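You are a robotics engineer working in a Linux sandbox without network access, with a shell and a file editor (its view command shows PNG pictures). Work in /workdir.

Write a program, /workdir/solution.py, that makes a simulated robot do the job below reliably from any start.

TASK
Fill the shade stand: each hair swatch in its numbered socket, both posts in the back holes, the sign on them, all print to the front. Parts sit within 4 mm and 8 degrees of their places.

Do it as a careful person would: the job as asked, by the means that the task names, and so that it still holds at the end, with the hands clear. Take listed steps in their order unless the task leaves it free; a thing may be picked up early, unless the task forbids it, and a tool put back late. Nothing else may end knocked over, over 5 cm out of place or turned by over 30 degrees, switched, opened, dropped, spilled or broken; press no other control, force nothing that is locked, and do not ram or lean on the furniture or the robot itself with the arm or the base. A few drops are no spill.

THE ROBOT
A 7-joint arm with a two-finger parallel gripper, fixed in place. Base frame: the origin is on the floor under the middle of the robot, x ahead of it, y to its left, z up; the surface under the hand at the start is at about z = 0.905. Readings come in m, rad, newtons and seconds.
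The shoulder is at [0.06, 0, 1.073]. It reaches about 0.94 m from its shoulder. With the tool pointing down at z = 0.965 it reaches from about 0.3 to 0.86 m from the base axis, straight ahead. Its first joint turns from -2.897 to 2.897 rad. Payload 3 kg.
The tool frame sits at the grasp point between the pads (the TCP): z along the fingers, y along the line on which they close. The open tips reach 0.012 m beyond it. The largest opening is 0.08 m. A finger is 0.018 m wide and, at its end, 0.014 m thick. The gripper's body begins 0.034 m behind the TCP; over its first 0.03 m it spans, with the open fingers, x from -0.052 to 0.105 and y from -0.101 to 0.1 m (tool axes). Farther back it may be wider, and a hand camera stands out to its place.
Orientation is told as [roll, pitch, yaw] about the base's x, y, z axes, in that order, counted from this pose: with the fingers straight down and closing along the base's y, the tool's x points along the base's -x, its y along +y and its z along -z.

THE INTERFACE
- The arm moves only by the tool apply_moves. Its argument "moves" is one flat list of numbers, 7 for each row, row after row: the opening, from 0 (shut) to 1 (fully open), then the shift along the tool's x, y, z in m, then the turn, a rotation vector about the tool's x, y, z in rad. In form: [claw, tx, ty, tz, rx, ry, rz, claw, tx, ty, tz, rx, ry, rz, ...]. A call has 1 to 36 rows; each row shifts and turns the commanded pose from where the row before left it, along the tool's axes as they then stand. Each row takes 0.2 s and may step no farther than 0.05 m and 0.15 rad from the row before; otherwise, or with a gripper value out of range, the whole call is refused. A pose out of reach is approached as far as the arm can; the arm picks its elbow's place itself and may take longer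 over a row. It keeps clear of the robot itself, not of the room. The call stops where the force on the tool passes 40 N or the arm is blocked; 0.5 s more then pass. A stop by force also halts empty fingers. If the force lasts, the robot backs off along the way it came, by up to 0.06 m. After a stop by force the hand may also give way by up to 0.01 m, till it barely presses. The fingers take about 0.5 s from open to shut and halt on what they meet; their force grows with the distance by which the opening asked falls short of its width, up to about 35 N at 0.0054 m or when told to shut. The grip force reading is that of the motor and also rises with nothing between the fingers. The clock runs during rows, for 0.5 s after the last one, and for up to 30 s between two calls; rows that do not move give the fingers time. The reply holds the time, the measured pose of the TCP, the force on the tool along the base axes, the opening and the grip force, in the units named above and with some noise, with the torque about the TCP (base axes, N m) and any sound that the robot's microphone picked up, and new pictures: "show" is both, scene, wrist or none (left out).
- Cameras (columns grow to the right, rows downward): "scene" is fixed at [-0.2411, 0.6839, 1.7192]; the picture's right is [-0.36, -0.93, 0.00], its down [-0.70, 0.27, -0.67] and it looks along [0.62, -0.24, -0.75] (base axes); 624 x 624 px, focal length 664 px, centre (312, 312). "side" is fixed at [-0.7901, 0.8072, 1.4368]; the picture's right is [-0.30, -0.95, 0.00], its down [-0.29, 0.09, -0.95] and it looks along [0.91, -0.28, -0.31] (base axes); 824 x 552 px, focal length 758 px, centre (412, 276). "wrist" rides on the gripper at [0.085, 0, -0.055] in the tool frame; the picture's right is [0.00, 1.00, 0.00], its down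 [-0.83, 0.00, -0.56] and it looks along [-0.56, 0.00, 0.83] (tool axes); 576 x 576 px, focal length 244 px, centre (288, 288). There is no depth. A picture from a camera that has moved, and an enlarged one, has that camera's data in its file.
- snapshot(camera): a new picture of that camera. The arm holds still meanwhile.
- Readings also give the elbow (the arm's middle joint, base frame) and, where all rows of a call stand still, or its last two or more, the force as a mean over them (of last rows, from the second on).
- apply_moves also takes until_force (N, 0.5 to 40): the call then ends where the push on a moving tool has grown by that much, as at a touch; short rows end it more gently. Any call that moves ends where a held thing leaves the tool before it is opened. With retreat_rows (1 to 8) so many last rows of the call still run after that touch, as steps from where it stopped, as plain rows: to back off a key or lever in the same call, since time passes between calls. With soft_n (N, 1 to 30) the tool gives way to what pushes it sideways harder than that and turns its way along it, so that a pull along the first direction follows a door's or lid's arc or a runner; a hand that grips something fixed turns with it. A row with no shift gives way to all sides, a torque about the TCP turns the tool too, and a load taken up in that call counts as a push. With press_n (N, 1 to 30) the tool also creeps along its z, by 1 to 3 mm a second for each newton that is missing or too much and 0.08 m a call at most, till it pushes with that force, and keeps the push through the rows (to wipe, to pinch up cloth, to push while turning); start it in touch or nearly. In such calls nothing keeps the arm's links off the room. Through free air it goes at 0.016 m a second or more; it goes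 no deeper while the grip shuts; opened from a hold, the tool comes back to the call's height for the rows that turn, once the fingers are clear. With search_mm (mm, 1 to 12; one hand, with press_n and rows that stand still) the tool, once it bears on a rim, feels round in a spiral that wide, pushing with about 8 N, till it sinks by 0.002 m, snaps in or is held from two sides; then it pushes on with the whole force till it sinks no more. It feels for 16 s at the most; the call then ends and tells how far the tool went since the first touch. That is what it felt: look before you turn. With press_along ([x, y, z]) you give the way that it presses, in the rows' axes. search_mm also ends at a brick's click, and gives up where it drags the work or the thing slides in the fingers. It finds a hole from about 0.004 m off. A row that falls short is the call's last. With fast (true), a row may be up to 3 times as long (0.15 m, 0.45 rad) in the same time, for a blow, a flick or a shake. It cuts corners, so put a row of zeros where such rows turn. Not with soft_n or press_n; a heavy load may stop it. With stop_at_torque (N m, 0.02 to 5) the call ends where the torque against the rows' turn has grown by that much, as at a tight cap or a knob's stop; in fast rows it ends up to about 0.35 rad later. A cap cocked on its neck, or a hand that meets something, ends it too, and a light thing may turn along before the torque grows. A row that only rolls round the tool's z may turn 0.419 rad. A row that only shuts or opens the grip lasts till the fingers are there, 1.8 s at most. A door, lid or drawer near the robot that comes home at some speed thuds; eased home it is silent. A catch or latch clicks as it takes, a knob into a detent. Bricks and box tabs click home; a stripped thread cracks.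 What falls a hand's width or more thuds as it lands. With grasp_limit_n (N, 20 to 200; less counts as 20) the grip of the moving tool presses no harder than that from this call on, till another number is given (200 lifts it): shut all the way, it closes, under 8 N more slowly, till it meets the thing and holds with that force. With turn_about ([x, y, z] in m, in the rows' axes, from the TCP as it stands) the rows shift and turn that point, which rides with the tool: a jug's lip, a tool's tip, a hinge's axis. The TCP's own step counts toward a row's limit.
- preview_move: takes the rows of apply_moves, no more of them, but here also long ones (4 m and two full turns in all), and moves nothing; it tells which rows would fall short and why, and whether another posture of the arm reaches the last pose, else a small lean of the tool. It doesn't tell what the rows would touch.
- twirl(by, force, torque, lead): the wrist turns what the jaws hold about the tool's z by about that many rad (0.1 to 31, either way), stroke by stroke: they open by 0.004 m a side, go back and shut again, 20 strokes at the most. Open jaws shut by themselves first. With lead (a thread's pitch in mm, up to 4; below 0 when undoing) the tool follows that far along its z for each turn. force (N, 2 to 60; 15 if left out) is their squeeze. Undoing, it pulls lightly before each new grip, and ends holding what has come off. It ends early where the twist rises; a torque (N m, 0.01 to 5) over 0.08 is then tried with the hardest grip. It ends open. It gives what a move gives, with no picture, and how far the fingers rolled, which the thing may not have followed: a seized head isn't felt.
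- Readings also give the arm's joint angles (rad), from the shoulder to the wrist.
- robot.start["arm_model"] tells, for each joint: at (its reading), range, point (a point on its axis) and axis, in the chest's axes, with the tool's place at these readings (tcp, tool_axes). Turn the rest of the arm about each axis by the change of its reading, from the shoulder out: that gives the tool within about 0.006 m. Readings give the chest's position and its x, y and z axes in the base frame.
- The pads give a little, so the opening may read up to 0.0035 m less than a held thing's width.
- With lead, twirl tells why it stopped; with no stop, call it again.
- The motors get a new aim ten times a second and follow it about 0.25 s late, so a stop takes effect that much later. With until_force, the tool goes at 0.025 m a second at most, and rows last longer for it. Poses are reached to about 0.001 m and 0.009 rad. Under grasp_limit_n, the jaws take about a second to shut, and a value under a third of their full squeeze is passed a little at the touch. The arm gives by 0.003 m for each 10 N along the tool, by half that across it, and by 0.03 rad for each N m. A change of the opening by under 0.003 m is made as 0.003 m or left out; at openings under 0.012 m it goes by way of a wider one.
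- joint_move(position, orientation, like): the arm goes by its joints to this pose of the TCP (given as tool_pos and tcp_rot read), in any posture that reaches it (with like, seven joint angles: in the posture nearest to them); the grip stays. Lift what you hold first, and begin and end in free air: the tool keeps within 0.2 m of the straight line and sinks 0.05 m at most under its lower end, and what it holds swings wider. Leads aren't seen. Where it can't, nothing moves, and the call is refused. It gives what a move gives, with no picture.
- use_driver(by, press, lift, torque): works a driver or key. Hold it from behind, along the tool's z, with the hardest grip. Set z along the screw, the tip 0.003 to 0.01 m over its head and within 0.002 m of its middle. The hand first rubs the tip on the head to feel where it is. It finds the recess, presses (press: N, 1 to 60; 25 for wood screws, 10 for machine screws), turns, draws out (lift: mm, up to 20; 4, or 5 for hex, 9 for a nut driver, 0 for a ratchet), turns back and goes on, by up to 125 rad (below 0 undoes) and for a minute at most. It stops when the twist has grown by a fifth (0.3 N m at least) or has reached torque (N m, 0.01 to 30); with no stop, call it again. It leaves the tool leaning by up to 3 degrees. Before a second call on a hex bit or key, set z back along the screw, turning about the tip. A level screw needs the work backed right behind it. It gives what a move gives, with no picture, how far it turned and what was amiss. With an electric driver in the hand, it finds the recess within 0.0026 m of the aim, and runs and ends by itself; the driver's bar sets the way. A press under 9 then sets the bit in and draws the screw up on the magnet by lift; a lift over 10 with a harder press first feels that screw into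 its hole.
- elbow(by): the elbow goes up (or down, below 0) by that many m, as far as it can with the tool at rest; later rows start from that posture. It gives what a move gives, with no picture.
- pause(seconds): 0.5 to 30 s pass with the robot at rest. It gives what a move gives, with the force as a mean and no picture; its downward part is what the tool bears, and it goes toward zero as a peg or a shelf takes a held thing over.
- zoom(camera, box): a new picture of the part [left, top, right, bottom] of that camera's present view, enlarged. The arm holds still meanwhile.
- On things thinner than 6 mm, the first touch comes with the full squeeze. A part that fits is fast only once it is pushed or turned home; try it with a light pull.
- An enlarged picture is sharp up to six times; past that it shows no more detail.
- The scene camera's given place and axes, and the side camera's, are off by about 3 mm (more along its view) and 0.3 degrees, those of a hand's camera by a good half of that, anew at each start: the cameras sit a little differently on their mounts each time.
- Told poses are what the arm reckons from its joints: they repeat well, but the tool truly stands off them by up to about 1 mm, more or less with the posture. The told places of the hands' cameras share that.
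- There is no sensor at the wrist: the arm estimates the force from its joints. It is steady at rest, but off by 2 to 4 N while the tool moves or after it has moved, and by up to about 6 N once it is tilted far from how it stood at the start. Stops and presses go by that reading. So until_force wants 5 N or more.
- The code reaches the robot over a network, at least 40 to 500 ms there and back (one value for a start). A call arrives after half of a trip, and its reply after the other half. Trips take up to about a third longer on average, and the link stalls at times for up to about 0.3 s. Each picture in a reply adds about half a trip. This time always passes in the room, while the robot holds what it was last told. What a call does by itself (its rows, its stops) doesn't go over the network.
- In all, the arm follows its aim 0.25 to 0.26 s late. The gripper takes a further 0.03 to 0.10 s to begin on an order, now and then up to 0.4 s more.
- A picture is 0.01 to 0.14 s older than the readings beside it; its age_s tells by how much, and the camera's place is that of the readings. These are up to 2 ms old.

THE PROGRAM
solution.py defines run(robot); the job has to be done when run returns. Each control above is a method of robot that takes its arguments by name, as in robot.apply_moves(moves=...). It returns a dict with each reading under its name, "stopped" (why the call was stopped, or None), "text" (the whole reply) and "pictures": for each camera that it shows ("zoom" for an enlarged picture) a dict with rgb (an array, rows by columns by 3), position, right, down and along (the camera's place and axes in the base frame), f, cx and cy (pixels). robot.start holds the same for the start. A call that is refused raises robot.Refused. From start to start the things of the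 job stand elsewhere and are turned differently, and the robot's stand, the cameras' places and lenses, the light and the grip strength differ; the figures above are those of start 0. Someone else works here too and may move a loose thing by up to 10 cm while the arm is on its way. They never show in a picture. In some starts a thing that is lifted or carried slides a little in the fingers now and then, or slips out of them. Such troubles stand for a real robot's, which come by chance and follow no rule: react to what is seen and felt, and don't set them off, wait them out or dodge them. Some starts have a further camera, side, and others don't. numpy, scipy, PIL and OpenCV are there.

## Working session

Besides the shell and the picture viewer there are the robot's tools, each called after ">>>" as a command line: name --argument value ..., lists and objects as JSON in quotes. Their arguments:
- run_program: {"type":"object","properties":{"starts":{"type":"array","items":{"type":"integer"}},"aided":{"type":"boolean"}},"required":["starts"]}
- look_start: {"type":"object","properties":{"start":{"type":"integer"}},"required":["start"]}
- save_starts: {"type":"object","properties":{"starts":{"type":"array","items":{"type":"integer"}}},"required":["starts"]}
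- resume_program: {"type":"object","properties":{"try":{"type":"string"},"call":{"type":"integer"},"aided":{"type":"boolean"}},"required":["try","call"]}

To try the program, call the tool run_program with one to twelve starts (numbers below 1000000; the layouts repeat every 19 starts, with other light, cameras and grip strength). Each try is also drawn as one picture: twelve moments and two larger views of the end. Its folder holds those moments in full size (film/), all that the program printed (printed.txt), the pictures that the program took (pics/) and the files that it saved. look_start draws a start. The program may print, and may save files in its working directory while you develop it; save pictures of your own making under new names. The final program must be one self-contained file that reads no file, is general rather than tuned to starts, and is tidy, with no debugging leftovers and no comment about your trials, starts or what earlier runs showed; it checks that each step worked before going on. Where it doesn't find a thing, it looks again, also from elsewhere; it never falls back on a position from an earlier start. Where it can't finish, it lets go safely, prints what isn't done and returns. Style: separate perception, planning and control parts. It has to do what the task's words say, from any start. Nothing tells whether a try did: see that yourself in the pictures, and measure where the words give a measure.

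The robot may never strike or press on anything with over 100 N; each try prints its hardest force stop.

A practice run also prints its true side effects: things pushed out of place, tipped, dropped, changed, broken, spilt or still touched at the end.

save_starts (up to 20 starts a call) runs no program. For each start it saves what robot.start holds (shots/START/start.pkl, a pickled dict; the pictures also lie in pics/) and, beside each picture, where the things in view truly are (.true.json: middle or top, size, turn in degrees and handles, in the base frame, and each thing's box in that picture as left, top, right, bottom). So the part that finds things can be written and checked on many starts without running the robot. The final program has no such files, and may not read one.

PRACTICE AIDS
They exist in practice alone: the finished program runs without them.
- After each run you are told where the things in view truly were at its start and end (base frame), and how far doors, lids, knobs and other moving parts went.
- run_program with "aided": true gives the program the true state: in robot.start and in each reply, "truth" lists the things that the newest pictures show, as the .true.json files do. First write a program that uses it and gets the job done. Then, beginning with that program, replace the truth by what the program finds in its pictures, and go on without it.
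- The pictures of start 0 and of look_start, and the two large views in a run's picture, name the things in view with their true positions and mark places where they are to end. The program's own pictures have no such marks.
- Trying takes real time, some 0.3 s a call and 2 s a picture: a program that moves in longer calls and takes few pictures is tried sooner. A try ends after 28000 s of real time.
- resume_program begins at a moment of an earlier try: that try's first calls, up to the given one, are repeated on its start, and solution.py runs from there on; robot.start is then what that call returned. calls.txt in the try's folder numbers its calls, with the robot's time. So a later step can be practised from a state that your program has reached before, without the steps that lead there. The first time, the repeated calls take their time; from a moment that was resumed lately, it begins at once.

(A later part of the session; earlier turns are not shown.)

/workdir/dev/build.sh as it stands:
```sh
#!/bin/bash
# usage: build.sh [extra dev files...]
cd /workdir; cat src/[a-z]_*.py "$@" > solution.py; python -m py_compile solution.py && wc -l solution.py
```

```bash
cd /workdir && cat src/m_arm.py src/n_scout.py src/p_job.py
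```

```text
# ======================================================================================
# Control
# ======================================================================================

CRUISE, CARRY, CREEP = 40 * MM, 20 * MM, 4 * MM  # path per row


class Setback(Exception):
    """A step did not work."""


class Arm:
    """Moves the tool to poses in the base frame and keeps the latest readings."""

    def __init__(self, robot):
        self.robot, self.reading = robot, robot.start
        self.opening = min(self.width, FULL_OPENING)

    @property
    def tool(self):
        turn = Rotation.from_euler("xyz", self.reading["tcp_rot"]).as_rotvec()
        return pose(self.reading["tool_pos"], turn) @ TOOL_DOWN

    @property
    def width(self):
        return self.reading["width"]

    def rows(self, path):
        steps = [inverse(start) @ end for start, end in itertools.pairwise(path)]
        return np.ravel([[self.opening / FULL_OPENING, *step[:3, 3], *turn_of(step)] for step in steps]).tolist()

    def send(self, path, **guard):
        self.reading = self.robot.apply_moves(moves=self.rows(path), **guard)
        return self.reading["stopped"]

    def can_follow(self, waypoints):
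        path = subdivide([self.tool] + list(waypoints), 0.25, 0.8)
        return len(path) < 2 or "would fall short" not in self.robot.preview_move(moves=self.rows(path))

    def follow(self, waypoints, step=CRUISE, **guard):
        """Goes through the waypoints; tells whether it got to the last one."""
        path = subdivide([self.tool] + list(waypoints), step, 0.04 + 2.4 * step)
        for first in range(0, len(path) - 1, 36):
            part = path[first:first + 37]
            stopped = self.send(part, **guard)
            distance, angle = gap(self.tool, part[-1])
            if stopped or distance > 5 * MM or angle > 0.05:
                return False
        return True

    def set_opening(self, opening):
        self.opening = opening
        self.send([self.tool] * 2)

    def press_down(self, force, **search):
        self.send([self.tool] * 11, press_n=force, press_along=(-Z @ self.tool[:3, :3]).tolist(), **search)


class Eyes:
    """Takes pictures and turns them into views."""

    def __init__(self, robot, arm):
        self.robot, self.arm = robot, arm
        self.cameras = {name: Camera() for name in robot.start["pictures"]}
        self.first = {name: View(picture, self.cameras[name])
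                      for name, picture in robot.start["pictures"].items()}
        self.mount = inverse(arm.tool) @ self.first["wrist"].told
        for view in self.first.values():
            colour_features(view)

    def look(self, at=None, margin=15, name="wrist"):
        """A new view; with points `at`, one that is enlarged to just show them."""
        whole = self.first[name]
        if at is None:
            picture = self.robot.snapshot(camera=name)["pictures"][name]
        else:
            if name == "wrist":
                whole = whole.from_elsewhere(self.arm.tool @ self.mount)
            picture = self.robot.zoom(camera=name, box=zoom_box(whole, at, margin))["pictures"]["zoom"]
        view = View(picture, self.cameras[name])
        tool = view.told @ inverse(self.mount) if name == "wrist" else self.arm.tool
        view.hand = (hand_shape(self.arm.width), tool)
        return view


def zoom_box(view, points, margin):
    pixels = np.clip(view.project(points), 0, view.size)
    low, high = pixels.min(0) - margin, pixels.max(0) + margin
    size = view.size * np.clip(((high - low) / view.size).max(), 1 / 6, 1)
    corner = np.clip((low + high - size) / 2, 0, view.size - size)
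    return [int(round(value)) for value in (*corner, *(corner + size))]


class Scout:
    """Carries the hand's camera about and keeps the scene up to date."""

    def __init__(self, arm, eyes, scene):
        self.arm, self.eyes, self.scene = arm, eyes, scene

    def go(self, goal, margin=20 * MM):
        """Takes the empty hand to the pose, over everything; tells whether that was possible."""
        hand = bare_hand(max(self.arm.opening, self.arm.width))
        way = route(self.arm.tool, goal, hand, self.scene.solid(), margin)
        if not way or not self.arm.can_follow(way):
            return False
        if not self.arm.follow(way):
            raise Setback("the empty hand was stopped on its way")
        return True

    def view(self, where, eye, heading, shape=None, margin=15, target=(0, 0, 0)):
        """A view from about `eye`, given with the heading in the frame `where`, filled by the shape."""
        target = apply(where, np.array(target) * MM if shape is None else shape.centre)
        options = viewing_poses(apply(where, np.array(eye) * MM), target, yaw_of(where) + heading * DEG,
                                self.eyes.mount, self.arm.opening, self.scene.solid())
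        if not any(self.go(tool) for tool in itertools.islice(options, 12)):
            raise Setback("no place to look from is in reach")
        return self.eyes.look(shape and apply(where, shape.corners), margin)

    def sweep(self, width, forward):
        return [self.view(self.scene.stand, (x, -forward, 370), 90, target=(x, -forward, 0))
                for x in (-width, 0, width)]

    def survey(self):
        """Finds the stand, the holders and all parts, and gives each part its place."""
        scene = self.scene
        numerals = self.find_stand()
        fronts = {}
        for width, forward in ((250, 110), (380, 60), (150, 170)):
            views = self.sweep(width, forward)
            for guess in find_standing(HOLDER, views, scene.stand[:3, 3], 0.7, 6, yaw_of(scene.stand)):
                if len(fronts) < len(SOCKETS) and scene.has_room_for(HOLDER, guess):
                    fronts.update(self.read_holder(guess))
            if not scene.of_kind(SIGN):
                self.find_sign(views, scene.stand, 0.6)
            if len(fronts) == len(SOCKETS) and scene.of_kind(SIGN):
                break
        scene.surveyed = True
        swatches = list(fronts)
        for index, (socket, likeness) in match_numbers(list(fronts.values()), numerals).items():
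            swatches[index].name = f"swatch {socket + 1}"
            swatches[index].place = scene.stand @ pose(SOCKETS[socket])
            swatches[index].order = socket
        posts = sorted(scene.of_kind(POST), key=lambda post: (inverse(scene.stand) @ post.pose)[0, 3])
        for post, hole, side in zip(posts, POST_HOLES, ("left", "right")):
            post.name, post.place, post.order = f"{side} post", scene.stand @ pose(hole), 20
        for sign in scene.of_kind(SIGN):
            sign.place, sign.order = scene.stand @ pose(SIGN_SEAT), 30
        scene.parts.sort(key=lambda part: part.order)

    def find_stand(self):
        """Finds the stand and calibrates the hand's camera on it; returns the sockets' numerals."""
        scene, views = self.scene, [self.eyes.first["scene"], self.eyes.first["wrist"]]
        home = self.arm.tool
        for swing in (0, 30, -25):
            if swing:
                self.arm.follow([pose(turn=swing * DEG * Z) @ home])
                views = [self.eyes.look(name=name) for name in self.eyes.cameras]
            for scene.stand in find_standing(STAND, views, TABLE_Z * Z, 0.9, 2):
                above = self.view(scene.stand, (0, -110, 370), 90, STAND, 60)
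                scene.stand, share = fit(STAND, scene.stand, [above], (15, 15, 0, 0, 0, 3), (16, 10, 5, 3))
                if share < 0.3:
                    continue
                close = [self.view(scene.stand, eye, heading, STAND) for eye, heading in (
                    ((-80, -70, 260), 90), ((80, -70, 260), 90), ((0, -170, 250), 90), ((150, -20, 235), 180),
                    ((30, -10, 235), 180), ((50, 50, 260), 225))]
                scene.stand, share = calibrate(self.eyes.cameras["wrist"], close, scene.stand, [], (6, 4, 2, 1, 1))
                if share > 0.6:
                    return socket_numerals(close[:2], scene.stand)
        raise Setback("the stand was not found")

    def measure_holder(self, guess):
        """The holder's exact pose, or None, and the views that show it."""
        views = [self.view(guess, eye, 90, HOLDER, 25) for eye in ((0, -60, 290), (0, -170, 232))]
        for reaches in ((12, 8, 4, 2), (3, 1)):
            filling = [(SWATCH.shape, guess @ pose(slot)) for slot in SLOTS]
            guess, share = fit(HOLDER, guess, views, (10, 10, 0, 0, 0, 5), reaches, filling)
        return guess if share > 0.65 else None, views

    def read_holder(self, guess):
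        """Enters a holder and what stands in it; returns the print on the front of each swatch."""
        holder, views = self.measure_holder(guess)
        if holder is None:
            return {}
        self.scene.holders.append(holder)
        fronts = {}
        for slot in SLOTS:
            for kind, enough in ((SWATCH, 0.5), (POST, 0.75)):
                where, share = fit(kind.shape, holder @ pose(slot), views, (1, 1, 0.5, 0.5, 0.5, 1), (2, 1),
                                   [(HOLDER, holder)])
                if share > enough:
                    part = Part(kind, where)
                    self.scene.parts.append(part)
                    if kind is SWATCH:
                        fronts[part] = self.read_front(part, views[1])
                    break
        return fronts

    def read_front(self, part, view=None):
        """The print on the part; if its supposed front is blank, its pose is turned round."""
        for _ in range(2):
            view = view or self.view(part.pose, (0, -150, 230), 90, part.shape)
            picture, view = front_picture(view, part.kind, part.pose), None
            if bears_print(picture):
                break
            part.pose = part.pose @ pose(turn=np.pi * Z)
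        return picture

    def find_sign(self, views, near, span):
        scene = self.scene
        centre = np.r_[near[:2, 3], scene.stand[2, 3]]
        for guess in find_standing(SIGN.shape, views, centre, span, 4, yaw_of(scene.stand)):
            sign = Part(SIGN, guess)
            if scene.has_room_for(SIGN.shape, guess) and self.confirm(sign, 10):
                self.read_front(sign)
                scene.parts.append(sign)
                return

    def confirm(self, part, doubt=3):
        """Looks closely where the part should stand, and corrects its pose if it does."""
        eye = part.kind.eyes[0] / MM + part.shape.centre / MM
        heading = 90 if part.kind is SIGN else 180
        view = self.view(part.pose, eye, heading, part.shape)
        reaches = [doubt * 1.3, doubt * 0.7, 2, 1]
        where, share = fit(part.shape, part.pose, [view], (doubt, doubt, 0.3, 0.5, 0.5, doubt), reaches,
                           self.scene.things(but=part))
        if share > 0.55:
            part.pose = part.last_seen = where
        return share > 0.55

    def search(self, part):
        around = pose(np.r_[part.last_seen[:2, 3], self.scene.stand[2, 3]], yaw_of(self.scene.stand) * Z)
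        for eye in ((0, -20, 300), (-110, -90, 260), (110, -90, 260), (0, 70, 280)):
            self.view(around, eye, 90)
        raise Setback("not found")


class Job:
    """Takes the parts one by one to their places."""

    def __init__(self, robot):
        self.arm = Arm(robot)
        self.eyes = Eyes(robot, self.arm)
        self.scene = Scene()
        self.scout = Scout(self.arm, self.eyes, self.scene)

    def run(self):
        self.scout.survey()
        self.arm.opening = 36 * MM
        for part in self.scene.parts:
            try:
                self.bring(part)
            except Setback as setback:
                print(f"{part.name}: {setback}")
                self.arm.set_opening(36 * MM)
                self.arm.follow([moved(self.arm.tool, 60 * MM * Z)])
                try:
                    self.scout.search(part)
                except Setback:
                    pass
        self.scout.view(self.scene.stand, (0, -200, 330), 90)
        print("not placed:", [part.name for part in self.scene.parts if not part.placed])

    def bring(self, part):
        if not self.scout.confirm(part):
            raise Setback("it is not where it was")
        for grip, opening, goal, way in itertools.islice(transfers(self.scene, part), 10):
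            self.arm.opening = opening
            take = grip.taking(part.pose)
            if self.scout.go(approach_of(take), 8 * MM):
                break
        else:
            raise Setback("no way to move it was found")
        grip = self.take(part, grip)
        self.carry(part, [way[0]], CARRY / 2)
        self.measure_in_hand(part, grip)
        above = moved(grip.tool_for(goal.pose), (goal.depth + 10 * MM) * Z)
        self.carry(part, way[1:-1], CARRY)
        self.measure_in_hand(part, grip)
        above = moved(grip.tool_for(goal.pose), (goal.depth + 10 * MM) * Z)
        self.carry(part, [above], CARRY / 2)
        self.insert(part, grip, goal)
        own = Solid([(part.shape, goal.pose)])
        self.arm.set_opening(free_opening(self.arm.tool, grip.width, own, self.scene.solid(but=part), 2 * MM) or grip.width + 6 * MM)
        part.pose, part.placed = goal.pose, goal.final
        self.arm.follow([approach_of(self.arm.tool)], CARRY / 2)

    def take(self, part, grip):
        arm, take = self.arm, grip.taking(part.pose)
        if not arm.follow([take], 5 * MM, until_force=9):
            raise Setback("the fingers met something on their way down")
        arm.follow([take], CREEP)
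        arm.set_opening(0)
        if not -4 * MM < arm.width - grip.width < 2 * MM:
            raise Setback("the fingers did not close on it")
        held = inverse(arm.tool) @ part.pose @ grip.tip
        part.pose = None
        return Grip(moved(held, (grip.held - held)[1, 3] * Y), grip.width)

    def carry(self, part, waypoints, step):
        arrived = self.arm.follow(waypoints, step)
        self.check_hold(part)
        if not arrived:
            raise Setback("the hand was stopped while carrying it")

    def check_hold(self, part):
        part.last_seen = self.arm.tool
        if self.arm.width < 5 * MM:
            raise Setback("it slipped out of the fingers")

    def measure_in_hand(self, part, grip):
        tool = self.arm.tool
        expected = tool @ grip.held
        corners = part.shape.corners
        view = self.eyes.look(apply(expected, corners), 25)
        where, share = fit(part.shape, expected, [view], (0.6, 0.5, 0.6, 0.5, 0.6, 0.5), (1.5, 1),
                           self.scene.things(but=part), about=tool)
        if share > 0.5:
            grip.held = inverse(tool) @ where

    def insert(self, part, grip, goal):
        arm = self.arm
        for attempt in range(3):
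            self.measure_in_hand(part, grip)
            put = grip.tool_for(goal.pose)
            for height in (5, 2):
                arm.follow([moved(put, (goal.depth + height * MM) * Z)], CREEP / 2)
            arm.follow([moved(put, (goal.depth + 0.5 * MM) * Z), moved(put, -3 * MM * Z)], CREEP / 2, until_force=15)
            self.check_hold(part)
            if arm.tool[2, 3] - put[2, 3] > 3 * MM:
                arm.press_down(14)
            if arm.tool[2, 3] - put[2, 3] > 3 * MM:
                arm.press_down(14, search_mm=3)
                self.check_hold(part)
            self.measure_in_hand(part, grip)
            if (arm.tool @ grip.held)[2, 3] - goal.pose[2, 3] < 4 * MM:
                return
            self.carry(part, [moved(arm.tool, Z * (put[2, 3] + goal.depth + 10 * MM - arm.tool[2, 3]))], CREEP)
        raise Setback("it would not go in")


def run(robot):
    Job(robot).run()
```

```bash
cd /workdir && cat dev/hook.py dev/lib.py dev/tl.py dev/ins.py dev/held.py dev/shots.py
```

```text
# ---- development recorder ----
import pickle as _pk, time as _tm, sys as _sys
class _Rec:
    def __init__(s, robot):
        s._r = robot; s.start = robot.start; s.Refused = robot.Refused; s.log = []; s._add('start', {}, robot.start)
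    def _add(s, name, kw, r):
        d = {k: v for k, v in r.items() if k != 'pictures'}
        d['pictures'] = {c: {k: v for k, v in p.items() if k != 'rgb'} for c, p in r.get('pictures', {}).items()}
        f = _sys._getframe(2); who = []
        while f and f.f_code.co_name not in ('run', '<module>'):
            who.append(f.f_code.co_name); f = f.f_back
        d['who'] = who[::-1]; d['notes'] = list(_NOTES); _NOTES.clear()
        s.log.append((name, kw, d))
        if 'truth' in r: _TRUTH[:] = r['truth']
    def __getattr__(s, name):
        f = getattr(s._r, name)
        def g(**kw):
            if _BEFORE: kw = _BEFORE[0](s, name, kw) or kw
            r = f(**kw); s._add(name, kw, r); return r
        return g
_TRUTH = []; _NOTES = []; _BEFORE = []
def _wrap(name, show):
    old = globals()[name]
    def new(*a, **k):
        out = old(*a, **k); _NOTES.append((name, _sys._getframe(1).f_code.co_name, show(a, k, out))); return out
    globals()[name] = new
_wrap('fit', lambda a, k, o: (a[1].copy(), o[0].copy(), o[1], {id(SWATCH.shape):'swatch',id(POST.shape):'post',id(SIGN.shape):'sign',id(HOLDER):'holder',id(STAND):'stand'}.get(id(a[0]))))
_wrap('calibrate', lambda a, k, o: (a[0].offset.copy(), o[0].copy(), o[1]))
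_run = run
def run(robot):
    rec = _Rec(robot); globals()['_REC'] = rec; t0 = _tm.process_time()
    try:
        _run(rec)
    finally:
        rec.log.append(('end', {}, dict(notes=list(_NOTES), who=[], pictures={})))
        _pk.dump(rec.log, open('log.pkl', 'wb')); print('cpu', round(_tm.process_time() - t0, 1), 'calls', len(rec.log))
import sys,pickle,glob,json,time
sys.path.insert(0,'/workdir/dev')
_src=''.join(open(f).read() for f in sorted(glob.glob('/workdir/src/[a-z]_*.py')))
open('/workdir/dev/_sol.py','w').write(_src)
from _sol import *
import _sol as S
from u import L,LP,save
from PIL import Image
np.set_printoptions(precision=3,suppress=True,linewidth=170)
def vortho(view,where,ax,ur,vr,res,grid=10,gamma=1.0,w=0):
    us=np.arange(ur[0],ur[1],res); vs=np.arange(vr[1],vr[0],-res)
    U,V=np.eye(3)[ax[0]],np.eye(3)[ax[1]]; W=np.eye(3)[3-ax[0]-ax[1]]
    P=(us[None,:,None]*U+vs[:,None,None]*V+w*W)*MM
    q=view.project(apply(where,P)).astype(np.float32)-0.5
    im=cv2.remap(view.rgb,q[...,0],q[...,1],cv2.INTER_CUBIC).clip(0,255)
    im=(255*(im/255.)**gamma).astype(np.uint8)
    if grid:
        for u in np.arange(np.ceil(ur[0]/grid)*grid,ur[1],grid):
            x=int(round((u-ur[0])/res)); im[::4,min(x,im.shape[1]-1)]=(0,255,255); cv2.putText(im,f'{u:.0f}',(x+2,12),0,0.35,(255,255,0))
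        for v in np.arange(np.ceil(vr[0]/grid)*grid,vr[1],grid):
            y=int(round((vr[1]-v)/res)); im[min(y,im.shape[0]-1),::4]=(0,255,255); cv2.putText(im,f'{v:.0f}',(2,y-2),0,0.35,(255,255,0))
    return im
def draw(view,items,k=1):
    im=cv2.resize(view.rgb.clip(0,255).astype(np.uint8),None,fx=k,fy=k,interpolation=cv2.INTER_CUBIC)
    for shape,where in items:
        eye=apply(inverse(where),view.eye); sh,pts,_=(p[0] for p in shape.outline(eye[None]))
        for p,h in zip(pts[sh],shape.half[sh]):
            a,b=(view.project(apply(where,np.array([p-h*.6,p+h*.6])))*k-0.5).clip(-5000,5000)*16
            cv2.line(im,tuple(int(x) for x in a),tuple(int(x) for x in b),(0,255,0),1,cv2.LINE_AA,4)
    return im
def grid(ims,cols,size=None):
    if size: ims=[cv2.resize(i,None,fx=size/max(i.shape),fy=size/max(i.shape),interpolation=cv2.INTER_AREA) for i in ims]
    h=max(i.shape[0] for i in ims); w=max(i.shape[1] for i in ims)
    out=np.zeros((h*((len(ims)+cols-1)//cols),w*cols,3),np.uint8)
    for n,i in enumerate(ims): out[n//cols*h:n//cols*h+i.shape[0],n%cols*w:n%cols*w+i.shape[1]]=i
    return out
def load_keep(f):
    k=pickle.load(open(f,'rb')); cam=Camera(); cam.offset=k['offset']; V={}
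    for tag,val in k.items():
        if isinstance(val,tuple) and len(val)==6:
            rgb,f_,mid,told,tool,width=val
            v=View(dict(rgb=rgb,f=f_,cx=mid[0],cy=mid[1],right=told[:3,0],down=told[:3,1],along=told[:3,2],position=told[:3,3]),cam,(hand_shape(width),tool)); V[tag]=v
    colour_features(V['top'])
    return k,V
def u8(v): return v.rgb.clip(0,255).astype(np.uint8)
import os
class Run:
    def __init__(s,d):
        if not d.startswith('/'): d=sorted(glob.glob(f'/workdir/runs/{d}'))[-1]
        s.d=d; s.log=pickle.load(open(d+'/log.pkl','rb')); s.cams={c:Camera() for c in s.log[0][2]['pictures']}
        fs=sorted(glob.glob(d+'/pics/*.png'),key=lambda f:(int(os.path.basename(f).split('_')[0]),f)); s.files={}
        for i,l in enumerate(s.log):
            for c in sorted(l[2]['pictures']):
                if fs: s.files[i,c]=fs.pop(0)
        s.mount=None; s.first={c:s.view(0,c) for c in s.cams}; s.mount=inverse(s.tool(0))@s.first['wrist'].told
        for v in s.first.values(): colour_features(v)
        s.shots=[i for i,l in enumerate(s.log) if l[0] in('zoom','snapshot')]
        s.stand=s.offset=None
        for l in s.log:
            for n in l[2]['notes']:
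                if n[0]=='calibrate' and s.stand is None: s.offset,s.stand=n[2][:2]
    def calibrated(s): s.cams['wrist'].offset=s.offset; return s
    def reading(s,i):
        while 'tool_pos' not in s.log[i][2]: i-=1
        return s.log[i][2]
    def tool(s,i):
        r=s.reading(i); return pose(r['tool_pos'],Rotation.from_euler('xyz',r['tcp_rot']).as_rotvec())@TOOL_DOWN
    def truth(s,i):
        while 'truth' not in s.log[i][2]: i-=1
        return s.log[i][2]['truth']
    def picture(s,i,key):
        p=dict(s.log[i][2]['pictures'][key]); p['rgb']=np.array(Image.open(s.files[i,key]).convert('RGB')); return p
    def view(s,i,key=None):
        name,kw,r=s.log[i]; cam=key or kw['camera']; key=key or list(r['pictures'])[0]
        v=View(s.picture(i,key),s.cams[cam])
        v.hand=(hand_shape(s.reading(i)['width']),v.told@inverse(s.mount) if cam=='wrist' and s.mount is not None else s.tool(i))
        return v
def tpose(t,z): return pose(t['centre'][:2]+[z],(0,0,t['yaw']*DEG))
def true_holders(T):
    T={t['name']:t for t in T}
    return [tpose(T[n],0.905)@pose((du,0.044,0)) for n,du in (('green hair swatch',0.022),('black hair swatch',-0.022))]
def g8(m): return np.repeat((m.clip(0,1)*255).astype(np.uint8)[...,None],3,-1)
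def draw_edges(view,shape,where,blockers=(),k=1,crop=None,reach=1.5):
    e=Edges(view,shape,where,reach*MM,blockers); im=cv2.resize(u8(view),None,fx=k,fy=k,interpolation=cv2.INTER_CUBIC)
    if e.expected:
        ok=(np.abs(e.misfit(where))<np.hypot(0.8/e.scale,0.35*MM))&(e.weights>0.1)
        for p,q,o in zip(view.project(apply(where,e.points)),e.pixels,ok):
            cv2.circle(im,tuple(int(x) for x in (p*k-0.5)*16),24,(0,255,0) if o else (255,0,0),-1,cv2.LINE_AA,4)
            if not o: cv2.circle(im,tuple(int(x) for x in (q*k-0.5)*16),16,(0,255,255),-1,cv2.LINE_AA,4)
    if crop is not None:
        p=view.project(apply(where,shape.corners))*k; a=np.maximum(p.min(0)-crop,0).astype(int); b=(p.max(0)+crop).astype(int); im=im[a[1]:b[1],a[0]:b[0]]
    return im
"""timeline of a run: tl.py RUN [from to]"""
from lib import *
def main():
    R=Run(sys.argv[1]); a,b=(int(x) for x in sys.argv[2:4]) if len(sys.argv)>2 else (0,10**6); st=R.stand if R.stand is not None else np.eye(4)
    for i,(name,kw,r) in enumerate(R.log):
        if not a<=i<=b: continue
        for n in r['notes']:
            if n[0]=='fit':
                D=inverse(n[2][0])@n[2][1]; print('      fit',n[1],(D[:3,3]/MM).round(1),(turn_of(D)/DEG).round(1),round(n[2][2],2),'at',(apply(inverse(st),n[2][1][:3,3])/MM).round(1))
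            elif n[0]!='calibrate': print('     ',n)
        if name=='preview_move':
            if 'would fall short' in r: print(i,'preview',r['text'][:110])
            continue
        who='/'.join(w for w in r['who'] if w not in('send','follow','look','<genexpr>','<listcomp>','bring'))
        if 'tool_pos' in r and name!='zoom':
            T=R.tool(i); ex={k:v for k,v in kw.items() if k not in('moves','press_along')}
            print(i,who,len(kw.get('moves',[]))//7,ex or '',(apply(inverse(st),T[:3,3])/MM).round(1),f"lean {lean_of(T)/DEG:.0f} w {r['width']*1000:.1f} F {np.linalg.norm(r['contact_force']):.0f}",(r['stopped'] or '')[:100])
        else: print(i,who,name)
if __name__=='__main__': main()
"""insertion summary"""
from lib import *
for d in sys.argv[1:]:
    R=Run(d); st=R.stand; print(d)
    for i,(name,kw,r) in enumerate(R.log):
        if name=='apply_moves' and 'insert' in r['who'] and ('until_force' in kw or 'press_n' in kw):
            p=apply(inverse(st),R.tool(i)[:3,3])/MM
            fits=[n for l in R.log[i-5:i+1] for n in l[2]['notes'] if n[0]=='fit']
            e=''
            if 'until_force' in kw:
                j=max(j for j in range(i) if R.log[j][0]=='zoom'); n=[n for l in R.log[j+1:j+2] for n in l[2]['notes'] if n[0]=='fit']
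                if n:
                    held=inverse(R.tool(j))@n[0][2][1]; e=' '.join(str((apply(inverse(st),(R.tool(k)@held)[:3,3])/MM).round(1)) for k in (i-1,i))+f' sup {n[0][2][2]:.2f}'
            print(i,'search' if 'press_n' in kw else 'push',p.round(1),e,f"lean {lean_of(R.tool(i))/DEG:.0f}",(r['stopped'] or '')[:18] if 'until_force' in kw else [(k,v) for k,v in r.items() if isinstance(v,str) and k!='text'])
"""true in-hand offsets (centre of the part in the tool frame) against the fits"""
from lib import *
SH=dict(swatch=SWATCH.shape,post=POST.shape,sign=SIGN.shape)
def held_events(R):
    out=[];last=None
    for i in R.shots:
        r=R.log[i][2]
        if 'measure_in_hand' not in r['who'] or 'truth' not in r: continue
        T=R.tool(i); ts=[t for t in r['truth'] if 'holder' not in t['name'] and 'stand' not in t['name']]
        fits=[n for n in R.log[i+1][2]['notes'] if n[0]=='fit']
        if not fits or not ts: continue
        W=fits[-1][2][1]; sh=SH[fits[-1][2][3]] if len(fits[-1][2])>3 else SWATCH.shape; c=apply(W,sh.centre)
        t=min(ts,key=lambda t:np.linalg.norm(np.array(t['centre'])-c)); tc=np.array(t['centre'])+Z*(R.stand[2,3]-0.905)
        out.append((i,t['name'],apply(inverse(T),tc)/MM,t.get('tilt',0),lean_of(T)/DEG,apply(inverse(T),c)/MM,np.arccos(W[2,2])/DEG,fits[-1][2][2]))
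    return out
if __name__=='__main__':
    R=Run(sys.argv[1]); last=None
    for i,n,tc,tilt,lean,c,ft,sup in held_events(R):
        if n!=last: print('\n'+n[:10],end=': ')
        print(f'{i} [{tc[0]:.0f} {tc[2]:.0f} t{tilt} l{lean:.0f}|{c[0]-tc[0]:.0f} {c[2]-tc[2]:.0f} t{ft:.0f}]',end=' '); last=n
"""shots.py RUN i j k ... : pictures with the fit that followed"""
from lib import *
R=Run(sys.argv[1]).calibrated(); ims=[]
for i in map(int,sys.argv[2:]):
    v=R.view(i); fits=[n for n in R.log[i+1][2]['notes'] if n[0]=='fit']; im=u8(v)
    if fits:
        W=fits[-1][2][1]; sh=fits[-1][2][3] if len(fits[-1][2])>3 else 'swatch'
        im=draw_edges(v,dict(swatch=SWATCH.shape,post=POST.shape,sign=SIGN.shape,holder=HOLDER,stand=STAND)[sh],W)
    cv2.putText(im,str(i),(5,25),0,0.8,(255,255,0),2); ims.append(im)
save('a.png',grid(ims,3 if len(ims)<=6 else 4,576 if len(ims)<=6 else 440))
```

```bash
cd /workdir && dev/build.sh dev/hook.py && nproc && ls runs
```

```text
1261 solution.py
2
002_start6
003_start3
004_start3
005_start1
006_start1
006_start6
007_start0
007_start14
007_start2
007_start5
008_start6
```

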